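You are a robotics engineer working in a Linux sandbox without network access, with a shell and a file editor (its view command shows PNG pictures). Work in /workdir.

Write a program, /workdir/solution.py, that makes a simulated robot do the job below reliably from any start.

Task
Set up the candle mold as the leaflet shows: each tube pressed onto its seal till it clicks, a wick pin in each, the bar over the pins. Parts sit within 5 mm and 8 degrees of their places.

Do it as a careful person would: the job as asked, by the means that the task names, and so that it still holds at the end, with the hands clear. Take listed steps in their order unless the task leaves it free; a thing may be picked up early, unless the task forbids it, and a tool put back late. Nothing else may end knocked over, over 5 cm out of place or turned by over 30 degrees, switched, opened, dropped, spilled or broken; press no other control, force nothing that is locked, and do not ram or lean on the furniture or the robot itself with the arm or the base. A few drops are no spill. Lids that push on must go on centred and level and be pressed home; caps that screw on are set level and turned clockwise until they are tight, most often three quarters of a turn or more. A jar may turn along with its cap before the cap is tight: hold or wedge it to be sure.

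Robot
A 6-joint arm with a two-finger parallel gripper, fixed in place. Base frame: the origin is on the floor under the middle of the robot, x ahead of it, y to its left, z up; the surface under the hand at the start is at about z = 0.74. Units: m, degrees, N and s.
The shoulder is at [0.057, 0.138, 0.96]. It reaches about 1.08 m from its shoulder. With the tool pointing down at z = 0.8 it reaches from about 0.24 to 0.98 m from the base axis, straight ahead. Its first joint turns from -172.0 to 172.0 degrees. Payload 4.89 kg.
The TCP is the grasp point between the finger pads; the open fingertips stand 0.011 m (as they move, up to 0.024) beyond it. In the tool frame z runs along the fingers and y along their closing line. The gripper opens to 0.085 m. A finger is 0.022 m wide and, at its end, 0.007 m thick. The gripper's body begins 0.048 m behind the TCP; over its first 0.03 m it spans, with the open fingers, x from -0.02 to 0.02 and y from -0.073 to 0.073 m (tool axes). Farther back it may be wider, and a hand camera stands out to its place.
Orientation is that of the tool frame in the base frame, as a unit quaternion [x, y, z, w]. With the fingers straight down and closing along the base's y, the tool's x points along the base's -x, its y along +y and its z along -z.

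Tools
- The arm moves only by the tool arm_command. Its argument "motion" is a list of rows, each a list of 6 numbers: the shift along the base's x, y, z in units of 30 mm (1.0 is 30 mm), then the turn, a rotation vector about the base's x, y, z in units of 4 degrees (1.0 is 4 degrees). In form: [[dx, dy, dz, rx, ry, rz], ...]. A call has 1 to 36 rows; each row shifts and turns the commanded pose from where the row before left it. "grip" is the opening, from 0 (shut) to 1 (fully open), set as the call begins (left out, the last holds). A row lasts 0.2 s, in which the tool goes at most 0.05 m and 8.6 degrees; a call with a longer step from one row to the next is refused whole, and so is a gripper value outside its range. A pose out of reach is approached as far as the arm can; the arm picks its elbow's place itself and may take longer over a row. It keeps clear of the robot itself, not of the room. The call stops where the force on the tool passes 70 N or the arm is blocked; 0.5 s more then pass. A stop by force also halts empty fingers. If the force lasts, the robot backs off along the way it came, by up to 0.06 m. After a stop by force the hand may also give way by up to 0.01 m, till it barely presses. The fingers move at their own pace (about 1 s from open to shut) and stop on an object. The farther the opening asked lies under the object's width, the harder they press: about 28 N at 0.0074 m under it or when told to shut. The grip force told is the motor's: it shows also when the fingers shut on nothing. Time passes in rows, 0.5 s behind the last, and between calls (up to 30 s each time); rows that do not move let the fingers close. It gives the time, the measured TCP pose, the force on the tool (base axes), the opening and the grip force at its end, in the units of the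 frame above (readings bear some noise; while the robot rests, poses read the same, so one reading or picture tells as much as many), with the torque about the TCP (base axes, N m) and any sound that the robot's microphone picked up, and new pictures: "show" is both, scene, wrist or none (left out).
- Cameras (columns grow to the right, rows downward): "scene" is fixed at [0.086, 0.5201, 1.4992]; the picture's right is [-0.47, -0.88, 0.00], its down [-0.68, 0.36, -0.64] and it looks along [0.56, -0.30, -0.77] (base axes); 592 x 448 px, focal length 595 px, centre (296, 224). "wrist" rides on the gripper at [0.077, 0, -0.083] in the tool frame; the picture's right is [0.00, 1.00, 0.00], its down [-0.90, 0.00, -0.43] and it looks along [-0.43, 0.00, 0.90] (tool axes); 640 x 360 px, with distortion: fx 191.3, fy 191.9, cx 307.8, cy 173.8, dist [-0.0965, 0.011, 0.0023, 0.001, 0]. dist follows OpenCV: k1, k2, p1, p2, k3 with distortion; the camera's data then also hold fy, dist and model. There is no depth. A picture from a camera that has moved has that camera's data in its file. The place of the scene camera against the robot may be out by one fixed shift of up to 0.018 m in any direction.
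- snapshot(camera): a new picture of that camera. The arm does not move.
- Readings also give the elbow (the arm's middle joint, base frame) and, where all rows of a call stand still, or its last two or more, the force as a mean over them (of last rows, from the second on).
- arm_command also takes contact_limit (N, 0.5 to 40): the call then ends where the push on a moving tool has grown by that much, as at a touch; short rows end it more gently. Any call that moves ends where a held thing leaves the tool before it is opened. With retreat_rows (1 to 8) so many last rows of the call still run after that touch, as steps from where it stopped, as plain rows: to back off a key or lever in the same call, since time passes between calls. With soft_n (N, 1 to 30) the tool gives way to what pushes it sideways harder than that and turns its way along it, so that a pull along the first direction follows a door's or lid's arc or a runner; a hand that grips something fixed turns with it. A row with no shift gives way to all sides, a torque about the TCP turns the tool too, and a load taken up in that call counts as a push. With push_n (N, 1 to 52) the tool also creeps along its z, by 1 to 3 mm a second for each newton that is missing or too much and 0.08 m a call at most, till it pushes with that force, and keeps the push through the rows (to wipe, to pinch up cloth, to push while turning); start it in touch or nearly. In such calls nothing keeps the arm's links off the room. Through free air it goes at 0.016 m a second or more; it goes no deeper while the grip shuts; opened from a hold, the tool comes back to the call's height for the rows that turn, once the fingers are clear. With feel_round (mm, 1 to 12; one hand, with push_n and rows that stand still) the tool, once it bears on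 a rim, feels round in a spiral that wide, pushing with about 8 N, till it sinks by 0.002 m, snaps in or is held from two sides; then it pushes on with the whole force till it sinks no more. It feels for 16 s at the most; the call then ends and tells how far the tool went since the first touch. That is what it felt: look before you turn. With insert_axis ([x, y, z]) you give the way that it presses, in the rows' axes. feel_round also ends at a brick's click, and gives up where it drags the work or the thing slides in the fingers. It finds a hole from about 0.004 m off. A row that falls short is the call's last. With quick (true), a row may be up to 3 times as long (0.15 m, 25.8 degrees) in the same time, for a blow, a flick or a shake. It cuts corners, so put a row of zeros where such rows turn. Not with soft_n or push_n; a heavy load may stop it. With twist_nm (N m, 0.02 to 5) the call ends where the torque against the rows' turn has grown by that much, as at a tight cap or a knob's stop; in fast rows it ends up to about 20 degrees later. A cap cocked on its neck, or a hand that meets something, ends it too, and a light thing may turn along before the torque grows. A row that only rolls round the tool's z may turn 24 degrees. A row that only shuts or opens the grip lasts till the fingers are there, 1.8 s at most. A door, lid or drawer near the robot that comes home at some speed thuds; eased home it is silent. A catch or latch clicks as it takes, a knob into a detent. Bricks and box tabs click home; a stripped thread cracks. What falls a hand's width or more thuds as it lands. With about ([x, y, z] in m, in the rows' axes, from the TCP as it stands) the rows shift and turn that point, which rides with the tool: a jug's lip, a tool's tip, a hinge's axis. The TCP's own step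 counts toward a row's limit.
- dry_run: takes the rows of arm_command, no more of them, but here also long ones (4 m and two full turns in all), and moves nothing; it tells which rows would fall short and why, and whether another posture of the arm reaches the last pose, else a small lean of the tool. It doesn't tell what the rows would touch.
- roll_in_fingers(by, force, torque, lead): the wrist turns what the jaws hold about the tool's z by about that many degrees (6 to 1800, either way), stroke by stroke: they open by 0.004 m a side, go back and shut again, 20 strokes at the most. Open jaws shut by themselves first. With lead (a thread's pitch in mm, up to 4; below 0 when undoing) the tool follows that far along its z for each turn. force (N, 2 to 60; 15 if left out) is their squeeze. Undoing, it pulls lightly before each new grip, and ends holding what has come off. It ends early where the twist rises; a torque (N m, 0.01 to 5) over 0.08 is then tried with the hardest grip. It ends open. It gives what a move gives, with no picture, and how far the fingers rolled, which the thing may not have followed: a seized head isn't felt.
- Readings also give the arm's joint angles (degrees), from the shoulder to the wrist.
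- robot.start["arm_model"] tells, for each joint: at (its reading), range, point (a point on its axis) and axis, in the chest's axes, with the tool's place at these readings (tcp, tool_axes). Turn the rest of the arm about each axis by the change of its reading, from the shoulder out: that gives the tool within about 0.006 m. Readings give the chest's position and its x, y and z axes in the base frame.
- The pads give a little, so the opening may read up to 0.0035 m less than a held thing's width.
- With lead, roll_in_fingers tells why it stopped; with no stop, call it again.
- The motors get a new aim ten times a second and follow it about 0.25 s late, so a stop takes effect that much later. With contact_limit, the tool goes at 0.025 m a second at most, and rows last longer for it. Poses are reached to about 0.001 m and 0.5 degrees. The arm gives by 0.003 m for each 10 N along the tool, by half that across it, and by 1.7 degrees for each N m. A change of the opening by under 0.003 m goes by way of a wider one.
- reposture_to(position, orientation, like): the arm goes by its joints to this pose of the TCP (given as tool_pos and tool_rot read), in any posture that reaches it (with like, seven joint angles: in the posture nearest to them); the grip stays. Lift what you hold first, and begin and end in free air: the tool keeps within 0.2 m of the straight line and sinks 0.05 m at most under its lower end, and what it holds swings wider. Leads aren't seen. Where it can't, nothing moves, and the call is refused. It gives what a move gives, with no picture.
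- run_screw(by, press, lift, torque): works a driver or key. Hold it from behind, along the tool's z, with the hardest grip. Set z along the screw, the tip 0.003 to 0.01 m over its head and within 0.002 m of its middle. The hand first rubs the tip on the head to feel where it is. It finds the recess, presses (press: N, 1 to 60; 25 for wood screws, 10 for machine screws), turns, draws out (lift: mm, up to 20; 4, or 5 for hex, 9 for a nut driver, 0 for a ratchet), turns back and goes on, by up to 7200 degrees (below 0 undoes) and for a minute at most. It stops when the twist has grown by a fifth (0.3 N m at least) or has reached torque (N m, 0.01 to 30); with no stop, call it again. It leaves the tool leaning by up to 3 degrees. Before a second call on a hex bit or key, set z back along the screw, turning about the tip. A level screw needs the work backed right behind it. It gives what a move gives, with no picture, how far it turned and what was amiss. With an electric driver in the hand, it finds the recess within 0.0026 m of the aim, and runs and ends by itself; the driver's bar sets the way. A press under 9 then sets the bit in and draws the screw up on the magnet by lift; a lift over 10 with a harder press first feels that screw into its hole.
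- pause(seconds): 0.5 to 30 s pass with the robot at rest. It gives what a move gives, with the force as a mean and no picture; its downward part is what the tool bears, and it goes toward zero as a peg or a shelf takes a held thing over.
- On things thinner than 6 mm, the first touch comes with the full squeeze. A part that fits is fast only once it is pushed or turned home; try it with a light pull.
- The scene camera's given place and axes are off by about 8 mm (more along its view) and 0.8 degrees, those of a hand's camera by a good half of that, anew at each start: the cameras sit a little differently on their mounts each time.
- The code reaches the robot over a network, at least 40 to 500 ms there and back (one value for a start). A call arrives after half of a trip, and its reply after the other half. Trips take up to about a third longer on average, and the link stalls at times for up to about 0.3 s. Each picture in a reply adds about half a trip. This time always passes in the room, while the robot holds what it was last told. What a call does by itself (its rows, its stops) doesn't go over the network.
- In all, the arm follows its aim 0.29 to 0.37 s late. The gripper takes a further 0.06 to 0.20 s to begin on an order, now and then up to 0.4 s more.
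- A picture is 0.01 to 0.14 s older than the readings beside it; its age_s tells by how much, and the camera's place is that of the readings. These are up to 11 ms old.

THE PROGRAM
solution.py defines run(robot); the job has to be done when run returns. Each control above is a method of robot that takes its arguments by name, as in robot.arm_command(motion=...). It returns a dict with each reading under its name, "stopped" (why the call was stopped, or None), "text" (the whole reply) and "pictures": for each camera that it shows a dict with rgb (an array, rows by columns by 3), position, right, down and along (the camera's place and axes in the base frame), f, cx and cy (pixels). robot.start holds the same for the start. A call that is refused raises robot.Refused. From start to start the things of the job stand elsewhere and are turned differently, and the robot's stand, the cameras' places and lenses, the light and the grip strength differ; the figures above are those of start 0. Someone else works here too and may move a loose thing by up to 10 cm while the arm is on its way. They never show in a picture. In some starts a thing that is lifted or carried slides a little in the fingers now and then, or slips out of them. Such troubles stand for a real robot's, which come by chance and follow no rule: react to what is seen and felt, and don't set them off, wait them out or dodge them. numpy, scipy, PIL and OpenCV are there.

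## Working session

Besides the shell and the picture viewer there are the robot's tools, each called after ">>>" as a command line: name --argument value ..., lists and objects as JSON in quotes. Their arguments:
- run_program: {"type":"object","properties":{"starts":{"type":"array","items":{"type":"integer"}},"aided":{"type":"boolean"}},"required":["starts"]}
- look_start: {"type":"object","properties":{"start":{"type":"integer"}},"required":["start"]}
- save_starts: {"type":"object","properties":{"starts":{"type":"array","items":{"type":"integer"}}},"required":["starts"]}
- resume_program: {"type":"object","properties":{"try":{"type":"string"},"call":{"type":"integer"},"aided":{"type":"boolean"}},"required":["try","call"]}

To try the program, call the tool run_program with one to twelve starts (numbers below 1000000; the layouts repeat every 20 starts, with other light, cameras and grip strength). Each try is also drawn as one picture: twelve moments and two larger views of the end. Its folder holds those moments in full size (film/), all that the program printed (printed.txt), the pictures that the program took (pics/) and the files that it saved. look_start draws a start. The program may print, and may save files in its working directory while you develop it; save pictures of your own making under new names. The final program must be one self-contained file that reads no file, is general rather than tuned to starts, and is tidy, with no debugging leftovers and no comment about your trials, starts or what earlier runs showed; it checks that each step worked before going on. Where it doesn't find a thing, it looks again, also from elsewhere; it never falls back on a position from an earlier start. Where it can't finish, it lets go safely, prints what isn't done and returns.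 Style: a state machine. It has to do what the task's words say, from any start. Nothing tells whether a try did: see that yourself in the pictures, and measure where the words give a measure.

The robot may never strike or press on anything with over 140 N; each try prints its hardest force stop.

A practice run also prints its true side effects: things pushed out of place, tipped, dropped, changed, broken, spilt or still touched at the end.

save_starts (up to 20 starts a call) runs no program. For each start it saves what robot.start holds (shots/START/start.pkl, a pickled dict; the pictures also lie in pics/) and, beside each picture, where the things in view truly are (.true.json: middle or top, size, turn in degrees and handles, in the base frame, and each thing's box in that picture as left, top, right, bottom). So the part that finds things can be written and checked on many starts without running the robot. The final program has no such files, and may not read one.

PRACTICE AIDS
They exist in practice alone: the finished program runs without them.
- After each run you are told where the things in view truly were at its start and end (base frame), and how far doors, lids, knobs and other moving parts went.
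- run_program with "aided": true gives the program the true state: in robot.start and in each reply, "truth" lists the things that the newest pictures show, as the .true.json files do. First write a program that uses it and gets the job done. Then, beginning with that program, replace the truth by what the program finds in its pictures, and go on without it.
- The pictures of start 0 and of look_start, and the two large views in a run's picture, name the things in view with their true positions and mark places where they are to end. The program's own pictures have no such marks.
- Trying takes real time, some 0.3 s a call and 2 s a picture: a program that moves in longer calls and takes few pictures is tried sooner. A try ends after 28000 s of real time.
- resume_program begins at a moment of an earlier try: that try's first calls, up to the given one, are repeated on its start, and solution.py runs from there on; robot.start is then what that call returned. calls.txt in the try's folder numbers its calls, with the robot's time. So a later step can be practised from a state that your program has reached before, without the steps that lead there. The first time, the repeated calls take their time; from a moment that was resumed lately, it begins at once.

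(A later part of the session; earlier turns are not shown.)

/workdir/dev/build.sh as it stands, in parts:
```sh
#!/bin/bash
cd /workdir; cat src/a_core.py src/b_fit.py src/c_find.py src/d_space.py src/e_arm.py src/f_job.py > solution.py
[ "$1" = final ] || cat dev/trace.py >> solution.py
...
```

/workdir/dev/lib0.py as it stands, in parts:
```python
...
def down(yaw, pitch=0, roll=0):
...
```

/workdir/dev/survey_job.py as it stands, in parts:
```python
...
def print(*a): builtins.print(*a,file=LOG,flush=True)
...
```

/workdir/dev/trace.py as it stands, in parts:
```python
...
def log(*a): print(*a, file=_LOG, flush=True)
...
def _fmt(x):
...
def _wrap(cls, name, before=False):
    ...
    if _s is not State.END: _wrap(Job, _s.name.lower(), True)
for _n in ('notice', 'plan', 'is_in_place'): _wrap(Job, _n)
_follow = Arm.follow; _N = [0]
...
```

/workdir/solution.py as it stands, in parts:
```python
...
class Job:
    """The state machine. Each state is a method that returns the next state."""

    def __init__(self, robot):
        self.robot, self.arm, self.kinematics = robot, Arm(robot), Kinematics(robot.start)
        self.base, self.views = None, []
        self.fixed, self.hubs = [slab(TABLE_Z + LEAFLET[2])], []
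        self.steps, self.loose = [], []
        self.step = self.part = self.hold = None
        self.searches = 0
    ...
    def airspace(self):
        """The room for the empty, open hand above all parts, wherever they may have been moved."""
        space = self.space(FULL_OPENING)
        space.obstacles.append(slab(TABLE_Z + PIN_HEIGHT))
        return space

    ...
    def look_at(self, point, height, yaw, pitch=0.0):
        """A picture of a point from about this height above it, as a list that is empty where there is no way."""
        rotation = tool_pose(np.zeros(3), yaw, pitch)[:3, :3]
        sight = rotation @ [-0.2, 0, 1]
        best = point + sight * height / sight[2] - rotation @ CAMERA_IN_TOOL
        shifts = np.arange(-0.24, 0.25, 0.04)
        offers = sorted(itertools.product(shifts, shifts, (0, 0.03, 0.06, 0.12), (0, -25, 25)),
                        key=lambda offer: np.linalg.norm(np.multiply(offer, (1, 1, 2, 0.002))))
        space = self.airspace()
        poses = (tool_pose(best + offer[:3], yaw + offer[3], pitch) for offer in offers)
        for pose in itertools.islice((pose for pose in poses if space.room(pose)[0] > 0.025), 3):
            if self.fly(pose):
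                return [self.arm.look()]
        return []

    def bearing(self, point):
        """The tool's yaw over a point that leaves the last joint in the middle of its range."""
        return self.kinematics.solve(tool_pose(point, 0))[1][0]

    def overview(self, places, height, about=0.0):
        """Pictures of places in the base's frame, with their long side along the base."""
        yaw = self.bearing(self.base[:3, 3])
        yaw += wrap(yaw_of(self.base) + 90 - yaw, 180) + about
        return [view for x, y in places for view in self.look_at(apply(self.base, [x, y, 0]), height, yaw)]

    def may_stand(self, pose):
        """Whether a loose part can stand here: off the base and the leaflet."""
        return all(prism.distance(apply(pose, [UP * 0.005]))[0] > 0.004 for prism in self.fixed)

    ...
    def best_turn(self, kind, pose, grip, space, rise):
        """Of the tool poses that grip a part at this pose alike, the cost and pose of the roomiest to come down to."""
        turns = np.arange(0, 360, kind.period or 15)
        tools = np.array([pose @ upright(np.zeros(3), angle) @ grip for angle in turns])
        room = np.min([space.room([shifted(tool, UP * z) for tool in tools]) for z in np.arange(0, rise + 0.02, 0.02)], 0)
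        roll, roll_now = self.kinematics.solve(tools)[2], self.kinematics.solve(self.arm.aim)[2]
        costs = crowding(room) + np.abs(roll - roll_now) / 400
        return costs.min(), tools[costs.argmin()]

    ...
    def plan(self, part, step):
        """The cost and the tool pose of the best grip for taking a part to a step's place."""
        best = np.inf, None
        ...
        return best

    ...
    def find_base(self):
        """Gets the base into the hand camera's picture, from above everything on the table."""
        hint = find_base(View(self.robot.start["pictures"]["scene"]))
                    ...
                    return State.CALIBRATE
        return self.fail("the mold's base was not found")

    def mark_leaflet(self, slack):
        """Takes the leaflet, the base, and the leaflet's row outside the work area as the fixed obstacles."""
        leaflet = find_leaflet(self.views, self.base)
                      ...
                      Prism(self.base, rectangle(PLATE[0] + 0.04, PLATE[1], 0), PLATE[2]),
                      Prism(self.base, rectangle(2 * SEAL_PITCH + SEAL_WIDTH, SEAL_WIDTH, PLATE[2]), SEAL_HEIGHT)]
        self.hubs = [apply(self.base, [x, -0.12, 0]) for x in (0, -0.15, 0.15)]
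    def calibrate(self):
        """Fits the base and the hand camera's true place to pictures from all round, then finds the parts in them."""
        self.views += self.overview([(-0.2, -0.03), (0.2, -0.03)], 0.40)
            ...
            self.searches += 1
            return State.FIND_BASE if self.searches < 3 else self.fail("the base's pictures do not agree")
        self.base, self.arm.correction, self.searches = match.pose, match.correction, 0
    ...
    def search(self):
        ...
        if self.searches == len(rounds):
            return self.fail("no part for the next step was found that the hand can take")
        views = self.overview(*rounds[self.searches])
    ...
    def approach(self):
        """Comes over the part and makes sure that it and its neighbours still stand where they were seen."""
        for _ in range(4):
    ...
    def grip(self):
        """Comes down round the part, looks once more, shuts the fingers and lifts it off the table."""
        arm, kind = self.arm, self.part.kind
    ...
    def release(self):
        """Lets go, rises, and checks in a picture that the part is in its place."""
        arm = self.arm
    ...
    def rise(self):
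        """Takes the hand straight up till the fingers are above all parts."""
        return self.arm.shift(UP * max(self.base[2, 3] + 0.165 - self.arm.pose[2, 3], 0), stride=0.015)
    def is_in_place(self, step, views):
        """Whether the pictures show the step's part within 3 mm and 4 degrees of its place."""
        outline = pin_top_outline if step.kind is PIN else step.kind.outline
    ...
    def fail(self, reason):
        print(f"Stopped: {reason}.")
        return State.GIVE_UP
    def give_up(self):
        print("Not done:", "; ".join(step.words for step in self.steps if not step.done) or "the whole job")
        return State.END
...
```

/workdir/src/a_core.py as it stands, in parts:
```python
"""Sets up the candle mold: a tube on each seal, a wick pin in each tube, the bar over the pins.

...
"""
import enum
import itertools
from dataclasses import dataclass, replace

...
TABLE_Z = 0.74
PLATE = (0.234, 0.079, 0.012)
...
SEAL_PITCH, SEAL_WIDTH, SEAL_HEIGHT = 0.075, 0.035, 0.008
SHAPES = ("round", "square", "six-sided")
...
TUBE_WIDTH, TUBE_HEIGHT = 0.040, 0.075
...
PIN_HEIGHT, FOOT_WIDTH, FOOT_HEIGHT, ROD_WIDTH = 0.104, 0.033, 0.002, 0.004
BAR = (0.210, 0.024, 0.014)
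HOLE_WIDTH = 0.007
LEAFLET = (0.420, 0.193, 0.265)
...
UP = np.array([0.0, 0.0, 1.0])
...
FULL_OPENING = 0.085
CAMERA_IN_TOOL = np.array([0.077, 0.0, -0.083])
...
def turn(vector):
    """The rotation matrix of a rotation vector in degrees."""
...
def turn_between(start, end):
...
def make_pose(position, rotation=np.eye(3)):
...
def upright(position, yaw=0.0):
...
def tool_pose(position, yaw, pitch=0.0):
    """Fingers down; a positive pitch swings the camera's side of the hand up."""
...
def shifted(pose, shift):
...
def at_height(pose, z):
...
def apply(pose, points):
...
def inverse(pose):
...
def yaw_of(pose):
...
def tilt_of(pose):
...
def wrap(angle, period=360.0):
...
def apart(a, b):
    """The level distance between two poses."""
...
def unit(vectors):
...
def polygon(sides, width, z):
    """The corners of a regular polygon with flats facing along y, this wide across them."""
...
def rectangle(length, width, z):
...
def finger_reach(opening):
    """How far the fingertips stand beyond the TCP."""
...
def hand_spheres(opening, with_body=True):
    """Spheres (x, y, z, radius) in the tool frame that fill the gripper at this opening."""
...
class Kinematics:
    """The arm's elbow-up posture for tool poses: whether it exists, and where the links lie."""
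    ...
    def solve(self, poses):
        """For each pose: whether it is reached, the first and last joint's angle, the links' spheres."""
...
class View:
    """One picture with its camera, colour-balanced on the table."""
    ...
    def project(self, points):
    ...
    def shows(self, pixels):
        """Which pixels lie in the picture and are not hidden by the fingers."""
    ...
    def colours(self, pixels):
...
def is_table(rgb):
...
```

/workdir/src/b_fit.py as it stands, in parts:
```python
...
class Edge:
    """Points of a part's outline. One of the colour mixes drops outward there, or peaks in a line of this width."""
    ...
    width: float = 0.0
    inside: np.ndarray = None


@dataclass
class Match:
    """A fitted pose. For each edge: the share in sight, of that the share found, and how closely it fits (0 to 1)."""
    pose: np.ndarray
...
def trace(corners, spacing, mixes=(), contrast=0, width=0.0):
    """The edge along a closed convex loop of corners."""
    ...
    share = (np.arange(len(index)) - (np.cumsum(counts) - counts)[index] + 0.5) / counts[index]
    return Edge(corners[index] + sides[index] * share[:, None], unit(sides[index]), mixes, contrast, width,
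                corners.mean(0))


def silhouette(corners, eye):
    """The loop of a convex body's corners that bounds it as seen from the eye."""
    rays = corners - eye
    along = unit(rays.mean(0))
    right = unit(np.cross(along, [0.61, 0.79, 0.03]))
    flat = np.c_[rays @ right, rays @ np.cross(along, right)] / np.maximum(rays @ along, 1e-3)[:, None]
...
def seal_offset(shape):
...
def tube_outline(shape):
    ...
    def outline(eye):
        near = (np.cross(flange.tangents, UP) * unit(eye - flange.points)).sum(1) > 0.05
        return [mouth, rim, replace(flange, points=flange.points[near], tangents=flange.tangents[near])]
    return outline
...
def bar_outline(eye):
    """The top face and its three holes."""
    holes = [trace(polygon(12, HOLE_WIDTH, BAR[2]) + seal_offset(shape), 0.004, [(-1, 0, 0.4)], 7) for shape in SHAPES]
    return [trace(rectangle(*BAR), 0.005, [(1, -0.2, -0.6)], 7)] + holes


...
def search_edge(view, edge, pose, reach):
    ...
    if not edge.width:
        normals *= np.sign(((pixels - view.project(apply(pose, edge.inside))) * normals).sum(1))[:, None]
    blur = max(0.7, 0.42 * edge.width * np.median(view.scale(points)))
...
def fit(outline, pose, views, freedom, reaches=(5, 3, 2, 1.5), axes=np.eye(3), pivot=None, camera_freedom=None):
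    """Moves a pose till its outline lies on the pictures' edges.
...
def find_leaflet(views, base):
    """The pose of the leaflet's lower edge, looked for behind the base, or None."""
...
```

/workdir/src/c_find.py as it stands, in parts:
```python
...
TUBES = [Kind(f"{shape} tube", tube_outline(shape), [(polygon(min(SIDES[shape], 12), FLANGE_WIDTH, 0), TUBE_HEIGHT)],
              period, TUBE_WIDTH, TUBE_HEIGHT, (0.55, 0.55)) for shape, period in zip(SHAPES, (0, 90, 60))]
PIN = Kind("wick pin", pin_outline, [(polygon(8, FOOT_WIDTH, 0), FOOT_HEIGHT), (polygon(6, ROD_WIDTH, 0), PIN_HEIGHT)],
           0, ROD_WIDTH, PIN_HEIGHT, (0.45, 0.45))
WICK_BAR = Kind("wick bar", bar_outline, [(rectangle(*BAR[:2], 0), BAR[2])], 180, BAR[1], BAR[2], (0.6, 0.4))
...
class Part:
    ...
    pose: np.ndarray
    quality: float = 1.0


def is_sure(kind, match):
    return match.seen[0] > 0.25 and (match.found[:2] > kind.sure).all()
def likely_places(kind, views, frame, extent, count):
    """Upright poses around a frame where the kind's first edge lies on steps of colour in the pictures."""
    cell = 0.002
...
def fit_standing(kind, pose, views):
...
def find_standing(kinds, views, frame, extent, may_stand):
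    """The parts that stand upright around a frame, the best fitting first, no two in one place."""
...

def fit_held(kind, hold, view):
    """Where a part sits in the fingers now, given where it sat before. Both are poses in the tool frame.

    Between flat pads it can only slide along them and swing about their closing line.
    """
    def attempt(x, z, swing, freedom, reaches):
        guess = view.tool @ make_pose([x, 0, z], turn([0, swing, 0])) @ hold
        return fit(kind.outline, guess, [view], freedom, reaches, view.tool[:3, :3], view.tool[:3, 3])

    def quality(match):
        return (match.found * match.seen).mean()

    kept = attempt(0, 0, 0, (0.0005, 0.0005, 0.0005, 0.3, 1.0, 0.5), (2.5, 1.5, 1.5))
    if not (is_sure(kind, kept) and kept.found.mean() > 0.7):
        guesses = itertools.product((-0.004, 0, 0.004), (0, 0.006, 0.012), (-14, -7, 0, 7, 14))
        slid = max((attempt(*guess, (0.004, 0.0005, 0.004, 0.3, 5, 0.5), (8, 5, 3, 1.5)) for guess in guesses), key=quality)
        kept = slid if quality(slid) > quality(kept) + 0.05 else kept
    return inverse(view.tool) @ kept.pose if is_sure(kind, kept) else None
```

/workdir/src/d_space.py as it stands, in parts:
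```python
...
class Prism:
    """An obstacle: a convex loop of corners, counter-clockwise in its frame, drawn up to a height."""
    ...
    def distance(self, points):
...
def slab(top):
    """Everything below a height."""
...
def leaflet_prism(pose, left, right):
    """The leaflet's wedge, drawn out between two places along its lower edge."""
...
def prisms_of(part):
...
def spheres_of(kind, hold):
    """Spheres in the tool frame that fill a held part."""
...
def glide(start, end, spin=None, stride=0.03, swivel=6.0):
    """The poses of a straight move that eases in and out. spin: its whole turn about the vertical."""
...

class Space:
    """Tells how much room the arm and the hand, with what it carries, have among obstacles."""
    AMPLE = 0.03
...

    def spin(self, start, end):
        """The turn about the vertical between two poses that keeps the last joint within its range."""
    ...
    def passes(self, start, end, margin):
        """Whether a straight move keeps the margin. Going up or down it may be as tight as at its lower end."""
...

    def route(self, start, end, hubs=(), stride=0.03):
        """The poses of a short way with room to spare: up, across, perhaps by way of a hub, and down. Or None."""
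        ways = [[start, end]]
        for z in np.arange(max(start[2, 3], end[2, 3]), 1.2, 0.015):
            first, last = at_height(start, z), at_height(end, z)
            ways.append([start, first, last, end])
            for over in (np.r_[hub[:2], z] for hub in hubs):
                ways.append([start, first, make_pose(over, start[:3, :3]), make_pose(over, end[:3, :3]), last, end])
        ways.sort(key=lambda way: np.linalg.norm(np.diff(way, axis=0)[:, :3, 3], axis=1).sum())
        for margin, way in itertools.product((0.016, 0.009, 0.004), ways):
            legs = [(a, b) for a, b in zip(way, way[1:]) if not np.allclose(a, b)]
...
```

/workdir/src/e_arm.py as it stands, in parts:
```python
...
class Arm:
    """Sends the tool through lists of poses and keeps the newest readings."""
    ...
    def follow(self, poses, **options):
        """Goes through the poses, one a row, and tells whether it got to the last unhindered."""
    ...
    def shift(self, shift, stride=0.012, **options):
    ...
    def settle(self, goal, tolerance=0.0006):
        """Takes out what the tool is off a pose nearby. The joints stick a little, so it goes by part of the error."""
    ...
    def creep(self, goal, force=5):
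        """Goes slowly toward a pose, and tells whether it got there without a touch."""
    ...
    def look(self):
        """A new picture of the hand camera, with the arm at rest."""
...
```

```bash
cd /workdir && cp -r src src_v1 && python - <<'E'
p='src/b_fit.py'; s=open(p).read()
s=s.replace('''    holes = [trace(polygon(12, HOLE_WIDTH, BAR[2]) + seal_offset(shape), 0.004, [(-1, 0, 0.4)], 7) for shape in SHAPES]
    return [trace(rectangle(*BAR), 0.005, [(1, -0.2, -0.6)], 7)] + holes
''','''    holes = [trace(polygon(12, HOLE_WIDTH, BAR[2]) + seal_offset(shape), 0.004, [(-1, 0, 0.4)], 7) for shape in SHAPES]
    return [trace(rectangle(*BAR), 0.005, [(1, -0.2, -0.6)], 7), joined(holes)]
''')
s=s.replace('''    inside: np.ndarray = None

''','''    inside: np.ndarray = None

    def only(self, chosen):
        return replace(self, points=self.points[chosen], tangents=self.tangents[chosen], inside=self.inside[chosen])

''',1)
s=s.replace('''    return Edge(corners[index] + sides[index] * share[:, None], unit(sides[index]), mixes, contrast, width,
                corners.mean(0))
''','''    return Edge(corners[index] + sides[index] * share[:, None], unit(sides[index]), mixes, contrast, width,
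                np.tile(corners.mean(0), (len(index), 1)))


def joined(edges):
    """One edge of several that look alike."""
    return replace(edges[0], **{name: np.vstack([getattr(edge, name) for edge in edges])
                                for name in ("points", "tangents", "inside")})
''')
s=s.replace("apply(pose, edge.inside))","apply(pose, edge.inside[in_sight]))")
s=s.replace("return [mouth, rim, replace(flange, points=flange.points[near], tangents=flange.tangents[near])]","return [mouth, rim, flange.only(near)]")
open(p,'w').write(s)

p='src/c_find.py'; s=open(p).read()
s=s.replace('''    quality: float = 1.0

''','''    quality: float = 1.0
    fallen: bool = False

''',1)
old=s[s.index("def fit_held"):]
new='''def fit_held(kind, hold, view):
    """Where a part sits in the fingers now, given where it sat before, or None. Both are poses in the tool frame.

    Between flat pads it can only slide along them, mostly downward, and swing about their closing line.
    """
    closing = view.tool[:3, 1]
    ahead = unit(np.cross(closing, UP))
    axes, tcp = np.c_[ahead, closing, np.cross(ahead, closing)], view.tool[:3, 3]

    def attempt(shift, sink, swing, freedom, reaches):
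        guess = make_pose(tcp + axes @ [shift, 0, -sink], turn(closing * swing)) @ shifted(view.tool @ hold, -tcp)
        return fit(kind.outline, guess, [view], freedom, reaches, axes, tcp)

    def quality(match):
        return (match.closeness * match.seen).mean()

    kept = attempt(0, 0, 0, (0.0003, 0.0005, 0.003, 0.3, 0.3 if kind is PIN else 1.0, 0.5), (4, 2.5, 1.5, 1.5))
    if not (is_sure(kind, kept) and kept.found.mean() > 0.75):
        sinks = [attempt(0, sink, 0, (0.0005, 0.0005, 0.004, 0.3, 0.5, 0.5), (6, 4, 2.5, 1.5))
                 for sink in np.arange(-0.012, 0.037, 0.004)]
        swings = [attempt(*guess, (0.003, 0.0005, 0.004, 0.3, 5, 0.5), (8, 5, 3, 1.5))
                  for guess in itertools.product((-0.004, 0.004), (0, 0.008, 0.016), range(-21, 22, 7))]
        for other in (max(sinks, key=quality), max(swings, key=quality)):
            kept = other if quality(other) > quality(kept) + 0.08 else kept
    return inverse(view.tool) @ kept.pose if is_sure(kind, kept) else None
'''
s=s.replace(old,new); open(p,'w').write(s)

p='src/d_space.py'; s=open(p).read()
old=s[s.index("    def route("):]
new='''    def route(self, start, end, hubs=(), stride=0.03):
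        """The poses of a short way with room to spare, or None."""
        ways = [way for family in (level_ways(start, end, hubs), slanting_ways(start, end))
                for way in sorted(family, key=lambda way: np.linalg.norm(np.diff(way, axis=0)[:, :3, 3], axis=1).sum())]
        for margin, way in itertools.product((0.016, 0.009, 0.004), ways):
            legs = [(a, b) for a, b in zip(way, way[1:]) if not np.allclose(a, b)]
            if all(self.passes(a, b, margin) for a, b in sorted(legs, key=lambda leg: -apart(*leg))):
                return [pose for a, b in legs for pose in glide(a, b, self.spin(a, b), stride)] + [end]
        return None
'''
s=s.replace(old,new)
s=s.replace('''class Space:
''','''def level_ways(start, end, hubs):
    """Ways as lists of poses: straight, or up, across, perhaps by way of a hub, and down."""
    yield [start, end]
    for z in np.arange(max(start[2, 3], end[2, 3]), 1.2, 0.015):
        first, last = at_height(start, z), at_height(end, z)
        yield [start, first, last, end]
        for over in (np.r_[hub[:2], z] for hub in hubs):
            yield [start, first, make_pose(over, start[:3, :3]), make_pose(over, end[:3, :3]), last, end]


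def slanting_ways(start, end, count=150):
    """Ways for the edge of the arm's reach: a short lift at each end, and a random pose between them."""
    random = np.random.default_rng(0)
    for _ in range(count):
        near = (start, end)[random.integers(2)]
        between = shifted(near, random.uniform((-0.2, -0.2, 0), (0.2, 0.2, 0.25)))
        first, last = (shifted(pose, UP * random.uniform(0, 0.1)) for pose in (start, end))
        yield [start, first, between, last, end]


class Space:
''')
open(p,'w').write(s)
E
cat > src/f_job.py <<'E'


# ---------------------------------------------------------------- the job

WORK_AREA = (0.46, 0.34)
FINGER_PLAY = 0.018
SLIDE_ALLOWANCE = 0.02
TRIES = 8
SEARCH_ROUNDS = 5


class State(enum.Enum):
    FIND_BASE = enum.auto()
    CALIBRATE = enum.auto()
    CHOOSE = enum.auto()
    SEARCH = enum.auto()
    APPROACH = enum.auto()
    GRIP = enum.auto()
    CARRY = enum.auto()
    SEAT = enum.auto()
    PUT_DOWN = enum.auto()
    RELEASE = enum.auto()
    RECOVER = enum.auto()
    INSPECT = enum.auto()
    GIVE_UP = enum.auto()
    END = enum.auto()


@dataclass(eq=False)
class Step(Part):
    """A part in the place where it is to go. lead_in: how far above that it is clear of what it goes on or in.

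    stage: 0 for tubes, 1 for pins, 2 for the bar, None for a rest on the table.
    """
    words: str = ""
    stage: int = None
    lead_in: float = 0.0
    done: bool = False
    tries: int = 0


def grips_for(part):
    """Tool poses in a part's frame that grip it, each with a cost."""
    kind = part.kind
    for pitch in (0, 12, -12, 24, -24, 36, -36):
        if kind is not WICK_BAR:
            yield abs(pitch) / 24, tool_pose(UP * (kind.height - (0.005 if kind is PIN else 0.010)), 0, pitch)
        elif pitch > -30:
            fingers = tool_pose(np.zeros(3), 0, pitch)[:3, :3]
            tip = fingers[:, 2] * finger_reach(kind.width)
            for along in (0, 0.04, -0.04, 0.085, -0.085):
                position = np.array([along, 0, 0.003 + 0.011 * abs(fingers[2, 0])]) - tip
                yield abs(pitch) / 12 + abs(along) / 0.04, make_pose(position, fingers)


def crowding(room):
    return np.where(room > 0.002, (np.maximum(0.022 - room, 0) / 0.006) ** 2, np.inf)


class Job:
    """The state machine. Each state is a method that returns the next state."""

    def __init__(self, robot):
        self.robot, self.arm, self.kinematics = robot, Arm(robot), Kinematics(robot.start)
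        self.base, self.views = None, []
        self.fixed, self.hubs = [slab(TABLE_Z + LEAFLET[2])], []
        self.steps, self.loose = [], []
        self.step = self.part = self.hold = self.goal = self.last_seen = None
        self.carrying = False
        self.searches = self.setbacks = 0

    def run(self):
        state = State.FIND_BASE
        while state is not State.END:
            try:
                state = getattr(self, state.name.lower())()
            except self.robot.Refused as refusal:
                self.setbacks += 1
                print(f"The robot refused a call: {refusal}")
                state = State.END if state is State.GIVE_UP else State.RECOVER if self.steps else State.GIVE_UP

    # ------------------------------------------------------------ moving and looking

    def obstacles(self, without=()):
        parts = self.loose + [step for step in self.steps if step.done]
        return self.fixed + [prism for part in parts if part not in without for prism in prisms_of(part)]

    def airspace(self):
        """The room for the empty, open hand above all parts, wherever they may have been moved."""
        return Space(self.kinematics, self.obstacles() + [slab(TABLE_Z + PIN_HEIGHT)], FULL_OPENING)

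    def fly(self, goal):
        way = self.airspace().route(self.arm.aim, goal, self.hubs)
        return way is not None and self.arm.follow(way, grip=1.0)

    def above(self, tool, height, opening=FULL_OPENING):
        """A tool pose raised till the hand's lowest point is at least this high over the table."""
        spheres = hand_spheres(opening)
        lowest = (apply(tool, spheres[:, :3])[:, 2] - spheres[:, 3]).min()
        return shifted(tool, UP * max(self.base[2, 3] + height - lowest, 0))

    def rise(self):
        """Takes the hand straight up till the fingers are above all parts."""
        top = self.above(self.arm.aim, PLATE[2] + SEAL_HEIGHT + PIN_HEIGHT + 0.018, self.arm.opening)
        way = glide(self.arm.aim, top, stride=0.015)
        self.arm.follow([pose for pose, reached in zip(way, self.kinematics.solve(way)[0]) if reached])

    def look_at(self, point, height, yaw, pitch=0.0):
        """A picture of a point from about this height above it, as a list that is empty where there is no way."""
        rotation = tool_pose(np.zeros(3), yaw, pitch)[:3, :3]
        sight = rotation @ [-0.2, 0, 1]
        best = point + sight * height / sight[2] - rotation @ CAMERA_IN_TOOL
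        shifts = np.arange(-0.24, 0.25, 0.04)
        offers = sorted(itertools.product(shifts, shifts, (0, 0.03, 0.06, 0.12), (0, -25, 25)),
                        key=lambda offer: np.linalg.norm(np.multiply(offer, (1, 1, 2, 0.002))))
        space = self.airspace()
        poses = (tool_pose(best + offer[:3], yaw + offer[3], pitch) for offer in offers)
        for pose in itertools.islice((pose for pose in poses if space.room(pose)[0] > 0.025), 3):
            if self.fly(pose):
                return [self.arm.look()]
        return []

    def bearing(self, point):
        """The tool's yaw over a point that leaves the last joint in the middle of its range."""
        return self.kinematics.solve(tool_pose(point, 0))[1][0]

    def look_round(self, point, sides=((-125, 0), (-75, 20), (-25, -20), (25, 20), (75, -20), (125, 0))):
        """Close pictures of a point from several sides, each given as the tool's turn and pitch."""
        return [view for about, pitch in sides for view in self.look_at(point, 0.25, self.bearing(point) + about, pitch)]

    def overview(self, places, height, about=0.0):
        """Pictures of places in the base's frame, with their long side along the base."""
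        yaw = self.bearing(self.base[:3, 3])
        yaw += wrap(yaw_of(self.base) + 90 - yaw, 180) + about
        return [view for x, y in places for view in self.look_at(apply(self.base, [x, y, 0]), height, yaw)]

    # ------------------------------------------------------------ what is where

    def mark_leaflet(self, slack):
        """Takes the leaflet, the base, and the leaflet's row outside the work area as the fixed obstacles."""
        leaflet = find_leaflet(self.views, self.base)
        if leaflet is None:
            leaflet, slack = self.base @ upright([0, 0.12, 0]), 0.1
        half, row = LEAFLET[0] / 2 + slack, self.base @ upright([0, 0.15, 0])
        self.fixed = [leaflet_prism(leaflet, -half, half), leaflet_prism(row, -1, -0.48), leaflet_prism(row, 0.48, 1),
                      Prism(self.base, rectangle(PLATE[0] + 0.04, PLATE[1], 0), PLATE[2]),
                      Prism(self.base, rectangle(2 * SEAL_PITCH + SEAL_WIDTH, SEAL_WIDTH, PLATE[2]), SEAL_HEIGHT),
                      slab(self.base[2, 3])]
        self.hubs = [apply(self.base, [x, -0.12, 0]) for x in (0, -0.15, 0.15)]

    def may_stand(self, pose):
        """Whether a loose part can stand here: off the base and the leaflet."""
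        return all(prism.distance(apply(pose, [UP * 0.005]))[0] > 0.004 for prism in self.fixed)

    def due(self):
        """The steps of the first stage that is not finished."""
        waiting = [step for step in self.steps if not step.done]
        return [step for step in waiting if step.stage == waiting[0].stage]

    def missing(self):
        """The kinds of which more are needed than are known to lie about."""
        needed = collections.Counter(step.kind for step in self.steps if not step.done)
        return list(needed - collections.Counter(part.kind for part in self.loose))

    def forget(self, parts):
        self.loose = [part for part in self.loose if part not in parts]

    def notice(self, views, centre, extent):
        """Finds the standing parts around a centre and brings the list of loose parts up to date. Gives those seen."""
        kinds = {step.kind: None for step in self.steps if not step.done}
        frame = make_pose([*centre[:2], self.base[2, 3]], self.base[:3, :3])
        seen = find_standing(kinds, views, frame, extent, self.may_stand)
        self.forget([old for old in self.loose for part in seen if apart(old.pose, part.pose) < 0.02
                     and old.kind is not part.kind and old.kind in TUBES and part.kind in TUBES])
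        unseen = list(self.loose)
        for part in sorted(seen, key=lambda part: min([apart(part.pose, old.pose) for old in self.loose], default=0)):
            alike = [old for old in unseen if old.kind is part.kind]
            old = min(alike, key=lambda old: apart(old.pose, part.pose), default=None)
            wanted = part.kind in self.missing()
            if old is not None and (not wanted or apart(old.pose, part.pose) < 0.03):
                old.pose, old.fallen = part.pose, False
                unseen.remove(old)
            elif wanted:
                self.loose.append(part)
        return [part for part in self.loose if part not in unseen]

    def is_in_place(self, step, views):
        """Whether the pictures show the step's part within 3 mm and 4 degrees of its place."""
        outline = pin_top_outline if step.kind is PIN else step.kind.outline
        match = fit(outline, step.pose, views, (0.002, 0.002, 0, 0, 0, 4 if step.kind.period else 0), (4, 2.5, 1.5))
        return (match.seen[0] > 0.3 and match.found[0] > 0.5 and apart(match.pose, step.pose) < 0.003
                and np.linalg.norm(turn_between(match.pose, step.pose)) < 4)

    def rest_for(self, part):
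        """A bare place on the table near a part, well away from all other things."""
        obstacles = self.obstacles([part])
        rim = trace(part.kind.loops[0][0], 0.01).points

        def cost(pose):
            gap = min(prism.distance(apply(pose, rim + UP * 0.012)).min() for prism in obstacles if prism.low > 0.5 - 1)
            pixels = [(view, view.project(apply(pose, rim * 1.3))) for view in self.views]
            bare = np.concatenate([is_table(view.colours(p))[view.shows(p)] for view, p in pixels] + [[False]]).mean()
            return apart(pose, part.pose) + 8 * max(0.09 - gap, 0) + 2 * (1 - bare)
        places = itertools.product(np.arange(-0.24, 0.25, 0.04), np.arange(-0.26, -0.09, 0.04))
        pose = min((self.base @ upright([x, y, 0]) for x, y in places), key=cost)
        return Step(part.kind, pose, words=f"the {part.kind.name} set on the table")

    # ------------------------------------------------------------ planning

    def best_turn(self, pose, period, grip, space, rise):
        """Of the tool poses that grip a part at this pose alike, the cost and pose of the roomiest to come down to."""
        tools = np.array([pose @ upright(np.zeros(3), angle) @ grip for angle in np.arange(0, 360, period or 15)])
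        room = np.min([space.room([shifted(tool, UP * z) for tool in tools]) for z in np.arange(0, rise + 0.02, 0.02)], 0)
        roll, roll_now = self.kinematics.solve(tools)[2], self.kinematics.solve(self.arm.aim)[2]
        costs = crowding(room) + np.abs(roll - roll_now) / 400
        return costs.min(), tools[costs.argmin()]

    def pick_turn(self, part, grip):
        space = Space(self.kinematics, self.obstacles([part]), part.kind.width + FINGER_PLAY)
        rise = self.base[2, 3] + PIN_HEIGHT + 0.035 - (part.pose @ grip)[2, 3]
        return self.best_turn(part.pose, part.kind.period, grip, space, max(rise, 0.02))

    def place_turn(self, part, step, grip):
        tubes = [other for other in self.steps if other.stage == 0 and step.stage in (1, 2)]
        space = Space(self.kinematics, self.obstacles([part, *tubes]), part.kind.width + FINGER_PLAY)
        any_turn = step.stage is None and part.kind is not WICK_BAR
        return self.best_turn(step.pose, 0 if any_turn else part.kind.period, grip, space, step.lead_in + 0.02)

    def plan(self, part, step):
        """The cost and the tool pose of the best grip for taking a part to a step's place."""
        best = np.inf, None
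        for cost, grip in sorted(grips_for(part), key=lambda offer: offer[0]):
            if cost < best[0]:
                at_part, tool = self.pick_turn(part, grip)
                if cost + at_part < best[0]:
                    best = min(best, (cost + at_part + self.place_turn(part, step, grip)[0], tool), key=lambda b: b[0])
        return best

    # ------------------------------------------------------------ the part in the hand

    def holding(self):
        width, opening = self.part.kind.width, self.arm.opening
        return self.carrying and 0.5 * width < opening < 1.2 * width + 0.001

    def measure_hold(self):
        """Looks where the part sits in the fingers, and tells whether that could be seen."""
        hold = fit_held(self.part.kind, self.hold, self.arm.look()) if self.holding() else None
        self.hold = self.hold if hold is None else hold
        return hold is not None and self.holding()

    def bring_over(self, step):
        """Takes the part to a little above a step's place, by a way that has room for it even if it slides."""
        cost, tool = self.place_turn(self.part, step, inverse(self.hold))
        self.goal = tool @ self.hold
        sagged = inverse(self.arm.aim) @ shifted(self.arm.aim @ self.hold, -UP * SLIDE_ALLOWANCE)
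        for holds in ([self.hold, sagged], [self.hold]) if cost < np.inf else ():
            load = np.vstack([spheres_of(self.part.kind, hold) for hold in holds])
            space = Space(self.kinematics, self.obstacles([self.part]), self.part.kind.width, load)
            way = space.route(self.arm.aim, shifted(tool, UP * (step.lead_in + 0.03)), self.hubs, 0.025)
            if way is not None:
                return self.arm.follow(way) and self.holding()
        return False

    def line_up(self, height, offset=np.zeros(3)):
        """Sets the held part this high above its goal."""
        return self.arm.settle(shifted(self.goal, UP * height + offset) @ inverse(self.hold))

    def height_left(self):
        return (self.arm.pose @ self.hold)[2, 3] - self.goal[2, 3]

    def lower(self, height, force):
        """Lowers the part toward this height above its goal, and tells whether it met something on the way."""
        return not self.arm.creep(shifted(self.arm.aim, UP * (height - self.height_left())), force)

    def clicked(self):
        """Whether the last sound since the part was gripped was a seal's click."""
        return any(word in sound for sound in self.arm.sounds[-1:] for word in ("snap", "click"))

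    def press_on(self):
        """Presses a tube down till it clicks."""
        for force in (12, 28):
            if not self.clicked() and self.holding():
                self.lower(-0.012, force)
        return self.clicked()

    def slide_home(self, offset):
        """Lowers a pin into its tube, or the bar onto the pins, till it rests. It may have slid in the fingers."""
        for height in (self.step.lead_in - 0.012, 0.005):
            if self.lower(height, 2.5):
                break
            self.line_up(height, offset)
        else:
            self.lower(-0.012, 2.5)
        return self.height_left() < self.step.lead_in - 0.024

    # ------------------------------------------------------------ states

    def find_base(self):
        """Gets the base into the hand camera's picture, from above everything on the table."""
        hint = find_base(View(self.robot.start["pictures"]["scene"]))
        self.arm.shift(UP * max(TABLE_Z + LEAFLET[2] + 0.045 - self.arm.pose[2, 3], 0))
        points = [] if hint is None else [hint[:3, 3]]
        points += [turn(UP * angle) @ [0.65, 0, TABLE_Z] for angle in (0, 30, 60, 90, -30, -60, -90)]
        for point in points:
            for view in self.look_at(point, 0.40, self.bearing(point)):
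                self.base = find_base(view)
                if self.base is not None:
                    self.views = [view]
                    return State.CALIBRATE
        return self.fail("the mold's base was not found")

    def calibrate(self):
        """Fits the base and the hand camera's true place to pictures from all round, then finds the parts in them."""
        self.views += self.overview([(-0.2, -0.03), (0.2, -0.03)], 0.40)
        self.mark_leaflet(0.06)
        self.views += self.look_round(self.base[:3, 3])
        match = fit(base_outline, self.base, self.views, (0.02, 0.02, 0.01, 0, 0, 5), (14, 10, 6, 4, 2, 1.5, 1.5),
                    camera_freedom=(0.006, 0.006, 0.006, 0.5, 0.5, 0.5))
        if match.found[:3].min() < 0.8 or len(self.views) < 6:
            self.setbacks += 1
            return State.FIND_BASE if self.setbacks < 3 else self.fail("the base's pictures do not agree")
        self.base, self.arm.correction, self.last_seen = match.pose, match.correction, match.pose[:3, 3]
        self.mark_leaflet(0.004)
        seals = [self.base @ upright(seal_offset(shape) + UP * PLATE[2]) for shape in SHAPES]
        for tube, seal in zip(TUBES, seals):
            self.steps.append(Step(tube, seal, words=f"the {tube.name} on its seal", stage=0, lead_in=SEAL_HEIGHT))
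        for tube, seal in zip(TUBES, seals):
            self.steps.append(Step(PIN, shifted(seal, UP * SEAL_HEIGHT), words=f"a wick pin in the {tube.name}",
                                   stage=1, lead_in=TUBE_HEIGHT - SEAL_HEIGHT))
        self.steps.append(Step(WICK_BAR, shifted(seals[1], UP * TUBE_HEIGHT), words="the bar over the pins",
                               stage=2, lead_in=SEAL_HEIGHT + PIN_HEIGHT - TUBE_HEIGHT))
        self.notice(self.views, self.base[:3, 3], WORK_AREA)
        return State.CHOOSE

    def choose(self):
        """Takes up the due step whose part is easiest to get at; else moves a fallen or hindering part to a rest."""
        due = self.due()
        if not due:
            return State.INSPECT
        if self.setbacks > 4 * TRIES or all(step.tries >= TRIES for step in due):
            return self.fail("too many tries have failed")
        if self.missing() and self.searches < SEARCH_ROUNDS:
            return State.SEARCH
        needed = [part for part in self.loose if part.kind in [step.kind for step in due]]
        offers = [(self.plan(part, step)[0] + step.tries, part, step)
                  for step in (due[:1] if due[0].kind is PIN else due) if step.tries < TRIES
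                  for part in needed if part.kind is step.kind and not part.fallen]
        cost, self.part, self.step = min(offers, key=lambda offer: offer[0], default=(np.inf, None, None))
        if cost < np.inf:
            self.step.tries += 1
            return State.APPROACH
        self.setbacks += 1
        for part in sorted(self.loose, key=lambda part: min([apart(part.pose, o.pose) for o in needed], default=1)):
            if any(apart(part.pose, other.pose) < 0.15 for other in needed):
                self.part, self.step = part, self.rest_for(part)
                if self.plan(part, self.step)[0] < np.inf:
                    return State.APPROACH
        if self.searches >= 2 * SEARCH_ROUNDS:
            return self.fail("no part for the next step was found that the hand can take")
        return State.SEARCH

    def search(self):
        """Looks for the parts again, each time from elsewhere: standing, in their places already, or fallen."""
        rounds = (lambda: self.overview([(-0.2, -0.03), (0, -0.03), (0.2, -0.03)], 0.33),
                  lambda: self.look_round(self.last_seen),
                  lambda: self.overview([(0.25, 0.08), (0.2, -0.18), (-0.2, -0.18), (-0.25, 0.08)], 0.28, 180),
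                  lambda: self.overview([(-0.3, 0), (-0.1, 0.06), (0.1, 0.06), (0.3, 0), (0, -0.22)], 0.26, 90),
                  lambda: self.look_round(self.base[:3, 3]))
        number = self.searches % SEARCH_ROUNDS
        self.searches += 1
        views = rounds[number]()
        self.views = self.views + views if number else views
        if views:
            self.notice(views, self.base[:3, 3], WORK_AREA)
        for step in self.due() if number and views else ():
            if step.kind in self.missing() and (step.stage or step is self.step and self.clicked()):
                step.done = self.is_in_place(step, views)
        return State.CHOOSE

    def approach(self):
        """Comes over the part and makes sure that it and its neighbours still stand where they were seen."""
        confirmed = False
        for _ in range(5):
            tool = self.plan(self.part, self.step)[1]
            if tool is None:
                break
            hover = self.above(tool, PIN_HEIGHT + 0.024)
            if confirmed and apart(hover, self.arm.aim) < 0.008 and np.linalg.norm(turn_between(hover, self.arm.aim)) < 8:
                self.hold = inverse(tool) @ self.part.pose
                return State.GRIP
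            if not self.fly(hover):
                return State.RECOVER
            self.last_seen = self.part.pose[:3, 3]
            confirmed = self.part in self.notice([self.arm.look()], self.last_seen, (0.2, 0.2))
            if not confirmed:
                self.forget([self.part])
                self.searches = 0
                break
        return State.CHOOSE

    def grip(self):
        """Comes down round the part, looks once more, shuts the fingers and lifts it off the table."""
        arm, part, grip = self.arm, self.part, inverse(self.hold)
        opening = part.kind.width + FINGER_PLAY
        arm.grip(opening)
        top = max(prism.corners[:, 2].max() for prism in prisms_of(part))
        over = self.above(part.pose @ grip, top + 0.01 - self.base[2, 3], opening)
        if not (arm.follow(glide(arm.aim, over, stride=0.015)) and arm.settle(over, 0.001)):
            return State.RECOVER
        for move in (arm.creep, arm.settle):
            match = fit_standing(part.kind, part.pose, [arm.look()])
            if not is_sure(part.kind, match) or apart(match.pose, part.pose) > 0.005:
                return State.RECOVER
            part.pose = match.pose
            if not move(part.pose @ grip):
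                return State.RECOVER
        arm.grip(0)
        arm.sounds.clear()
        self.carrying, self.searches = True, 0
        if not self.holding():
            return State.RECOVER
        self.hold = inverse(arm.pose) @ fit_standing(part.kind, part.pose, [arm.look()]).pose
        if not (arm.shift(UP * 0.012, stride=0.006) and self.holding()):
            return State.RECOVER
        return State.PUT_DOWN if self.step.stage is None else State.CARRY

    def carry(self):
        """Looks how the part sits in the fingers and takes it over its place."""
        return State.SEAT if self.measure_hold() and self.bring_over(self.step) else State.RECOVER

    def seat(self):
        """Lines the part up by sight and sets it in by touch; where it lands too high, lifts it and tries beside."""
        lead_in = self.step.lead_in
        for attempt in range(6):
            offset = turn(UP * 90 * attempt) @ self.base[:3, 0] * (0.0015 if attempt > 1 else 0)
            for height in (lead_in + 0.016, lead_in + 0.005):
                if not self.measure_hold() or tilt_of(self.arm.pose @ self.hold) > 15:
                    return State.RECOVER
                self.line_up(height, offset)
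            seated = self.press_on() if self.step.stage == 0 else self.slide_home(offset)
            if not self.holding():
                break
            if seated:
                return State.RELEASE
            self.arm.shift(UP * (lead_in + 0.025 - self.height_left()))
        return State.RECOVER

    def put_down(self):
        """Stands the part on a bare place of the table; with no way there, lowers it where it is till it rests."""
        self.part.pose = self.arm.pose @ self.hold
        if self.step.stage is not None:
            self.step = self.rest_for(self.part)
        self.measure_hold()
        if self.bring_over(self.step) and self.measure_hold():
            self.line_up(0.01)
        if self.holding():
            self.arm.creep(at_height(self.arm.aim, self.base[2, 3]), 2.5)
        return State.RELEASE if self.holding() else State.RECOVER

    def release(self):
        """Lets go, rises, and checks in a picture that the part is in its place."""
        self.part.pose = self.arm.pose @ self.hold
        self.let_go()
        if self.step.stage is not None:
            self.step.done = self.is_in_place(self.step, [self.arm.look()])
        return State.CHOOSE

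    def let_go(self):
        """Opens the fingers a little, rises, and no longer counts on where the part is."""
        self.arm.grip(max(self.part.kind.width, self.arm.opening - 0.01) + FINGER_PLAY if self.arm.opening < 0.06
                      else self.arm.opening)
        self.carrying, self.searches = False, 0
        self.last_seen = np.r_[self.arm.pose[:2, 3], self.base[2, 3]]
        self.rise()
        self.forget([self.part])

    def recover(self):
        """After a miss or a loss: sets down what the hand still holds, and has everything looked for anew."""
        self.setbacks += 1
        if self.part is not None and self.holding():
            return State.PUT_DOWN if self.setbacks <= 5 * TRIES else self.fail("the part cannot be set down")
        if self.part is not None:
            self.let_go()
        self.loose = []
        return State.CHOOSE

    def inspect(self):
        """Checks the finished mold from two sides, and leaves the hand well above it."""
        middle = self.steps[-1].pose[:3, 3]
        views = self.look_round(middle, ((-40, 0), (40, 0)))
        for step in self.steps:
            if step.stage > 0 and views and not any(self.is_in_place(step, [view]) for view in views):
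                step.done = False
        if self.steps[-1].done:
            return self.fail("the last pictures do not show every pin") if self.due() else State.END
        self.setbacks += 1
        return State.CHOOSE

    def fail(self, reason):
        print(f"Stopped: {reason}.")
        return State.GIVE_UP

    def give_up(self):
        """Tells what is not done and leaves the hand empty and clear."""
        print("Not done:", "; ".join(step.words for step in self.steps if not step.done) or "the whole job")
        if self.part is not None and self.holding():
            self.arm.creep(at_height(self.arm.aim, self.base[2, 3]), 2.5)
            self.let_go()
        return State.END


def run(robot):
    Job(robot).run()
E
grep -n "slab\|TABLE_Z" src_v1/f_job.py
```

```text
58:        self.fixed, self.hubs = [slab(TABLE_Z + LEAFLET[2])], []
79:        space.obstacles.append(slab(TABLE_Z + PIN_HEIGHT))
175:        self.arm.shift(UP * max(TABLE_Z + LEAFLET[2] + 0.045 - self.arm.pose[2, 3], 0))
177:        points += [turn(UP * angle) @ [0.65, 0, TABLE_Z] for angle in (0, 30, 60, 90, -30, -60, -90)]
```

```bash
cd /workdir && python - <<'E'
p='src/f_job.py'; s=open(p).read()
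s=s.replace('''PLATE[2]), SEAL_HEIGHT),
                      slab(self.base[2, 3])]''','''PLATE[2]), SEAL_HEIGHT)]''')
s=s.replace(" for prism in obstacles if prism.low > 0.5 - 1)"," for prism in obstacles)")
s=s.replace('''        room = np.min([space.room([shifted(tool, UP * z) for tool in tools]) for z in np.arange(0, rise + 0.02, 0.02)], 0)
''','''        tools = tools[space.lowest(tools) > self.base[2, 3] + 0.0015]
        if not len(tools):
            return np.inf, pose @ grip
        room = np.min([space.room([shifted(tool, UP * z) for tool in tools]) for z in np.arange(0, rise + 0.02, 0.02)], 0)
''')
s=s.replace('''        spheres = hand_spheres(opening)
        lowest = (apply(tool, spheres[:, :3])[:, 2] - spheres[:, 3]).min()
''','''        lowest = Space(self.kinematics, [], opening).lowest(tool)
''')
s=s.replace("space = Space(self.kinematics, self.obstacles([self.part]), self.part.kind.width, load)","space = Space(self.kinematics, obstacles, self.part.kind.width, load)")
s=s.replace('''        self.goal = tool @ self.hold
''','''        self.goal = tool @ self.hold
        obstacles = self.obstacles([self.part]) + [slab(self.base[2, 3])]
''')
s=s.replace('''        self.arm.grip(max(self.part.kind.width, self.arm.opening - 0.01) + FINGER_PLAY if self.arm.opening < 0.06
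                      else self.arm.opening)
''','''        if self.carrying:
            self.arm.grip(min(max(self.part.kind.width, self.arm.opening) + FINGER_PLAY, FULL_OPENING))
''')
s=s.replace('''        """Whether the last sound since the part was gripped was a seal's click."""
        return any(word in sound for sound in self.arm.sounds[-1:] for word in ("snap", "click"))
''','''        """Whether a seal has clicked since the part was gripped, and has not popped loose again."""
        return re.findall("snap|click|pop", " ".join(self.arm.sounds))[-1:] in (["snap"], ["click"])
''')
s=s.replace('''        self.part.pose = self.arm.pose @ self.hold
        self.let_go()
''','''        self.let_go()
''')
open(p,'w').write(s)
p='src/d_space.py'; s=open(p).read()
s=s.replace('''    def spin(self''','''    def lowest(self, poses):
        """The height of the hand's lowest point at a tool pose, or at each of several."""
        return (poses[..., 2, :3] @ self.spheres[:, :3].T - self.spheres[:, 3]).min(-1) + poses[..., 2, 3]

    def spin(self''')
open(p,'w').write(s)
p='src/a_core.py'; s=open(p).read()
s=s.replace("import enum\nimport itertools\n","import collections\nimport enum\nimport itertools\nimport re\n")
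open(p,'w').write(s)
p='src/e_arm.py'; s=open(p).read()
open(p,'w').write(s)
p='dev/trace.py'; s=open(p).read()
s=s.replace("for _n in ('notice', 'plan', 'is_in_place'): _wrap(Job, _n)","for _n in ('notice', 'plan', 'is_in_place', 'rest_for', 'bring_over'): _wrap(Job, _n)")
s=s.replace("def run(robot):","""_fit = fit
def fit(*a, **k):
    m = _fit(*a, **k)
    if _tb.extract_stack()[-2].name == 'is_in_place': log('   in place', _fmt(m), (m.pose - a[1])[:2, 3] * 1000)
    return m
def run(robot):""")
open(p,'w').write(s)
E
cat > dev/fault.py <<'E'


# dev only: drops parts on purpose
import os as _os
_rng = np.random.default_rng(int(_os.getcwd().split('start')[-1]) + 7)
_bring = Job.bring_over; _drops = []
def _drop(self, step, spread):
    f = self.arm.follow
    def follow(way, **o):
        self.arm.follow = f
        a = _rng.uniform(0, 360); off = turn(UP * a) @ [_rng.uniform(*spread), 0, 0] + UP * _rng.uniform(0, .03)
        n = len(way); way = [shifted(p, off * max(0, (i + 1 - n / 2) / (n / 2))) for i, p in enumerate(way)]
        cut = n - int(_rng.integers(1, 5))
        f(way[:cut]); f(way[cut:], grip=(self.part.kind.width + .012) / FULL_OPENING); f([way[-1]] * 3); self.arm.grip(0)
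        log('   DROP', step.words, off * 1000); _drops.append(step)
        return False
    self.arm.follow = follow
    r = _bring(self, step); self.arm.follow = f
    return r
_SPREAD = {0: (.012, .05), 1: (.008, .03), 2: (.004, .03)}
if MODE == 'collect':
    _stage = int(_os.getcwd().split('start')[-1]) % 3
    def bring_over(self, step):
        if step.stage < _stage: return _bring(self, step)
        _drop(self, step, _SPREAD[step.stage]); self.let_go(); step.done = True
        raise StopIteration
    Job.bring_over = bring_over
    _carry = Job.carry
    def carry(self):
        try: return _carry(self)
        except StopIteration:
            if all(s.done for s in self.steps if s.stage <= _stage + (_stage == 1)):
                self.last_seen = self.base[:3, 3]; self.notice = lambda *a: []; self.is_in_place = lambda *a: False
                for _ in range(4): self.search()
                return State.END
            return State.CHOOSE
    Job.carry = carry
else:
    def bring_over(self, step):
        if step.stage is not None and step not in _drops and len(_drops) < MAXDROPS and _rng.random() < PDROP[step.stage]:
            return _drop(self, step, _SPREAD[step.stage])
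        return _bring(self, step)
    Job.bring_over = bring_over
E
cat > dev/build.sh <<'E'
#!/bin/bash
cd /workdir; cat src/a_core.py src/b_fit.py src/c_find.py src/c_fallen.py src/d_space.py src/e_arm.py src/f_job.py > solution.py
[ "$1" = final ] || cat dev/trace.py >> solution.py
[ "$1" = fault ] && { echo "$2" >> solution.py; cat dev/fault.py >> solution.py; }
python -m py_compile solution.py
E
touch src/c_fallen.py; dev/build.sh fault "MODE='collect'"
```

```text
(no output)
```

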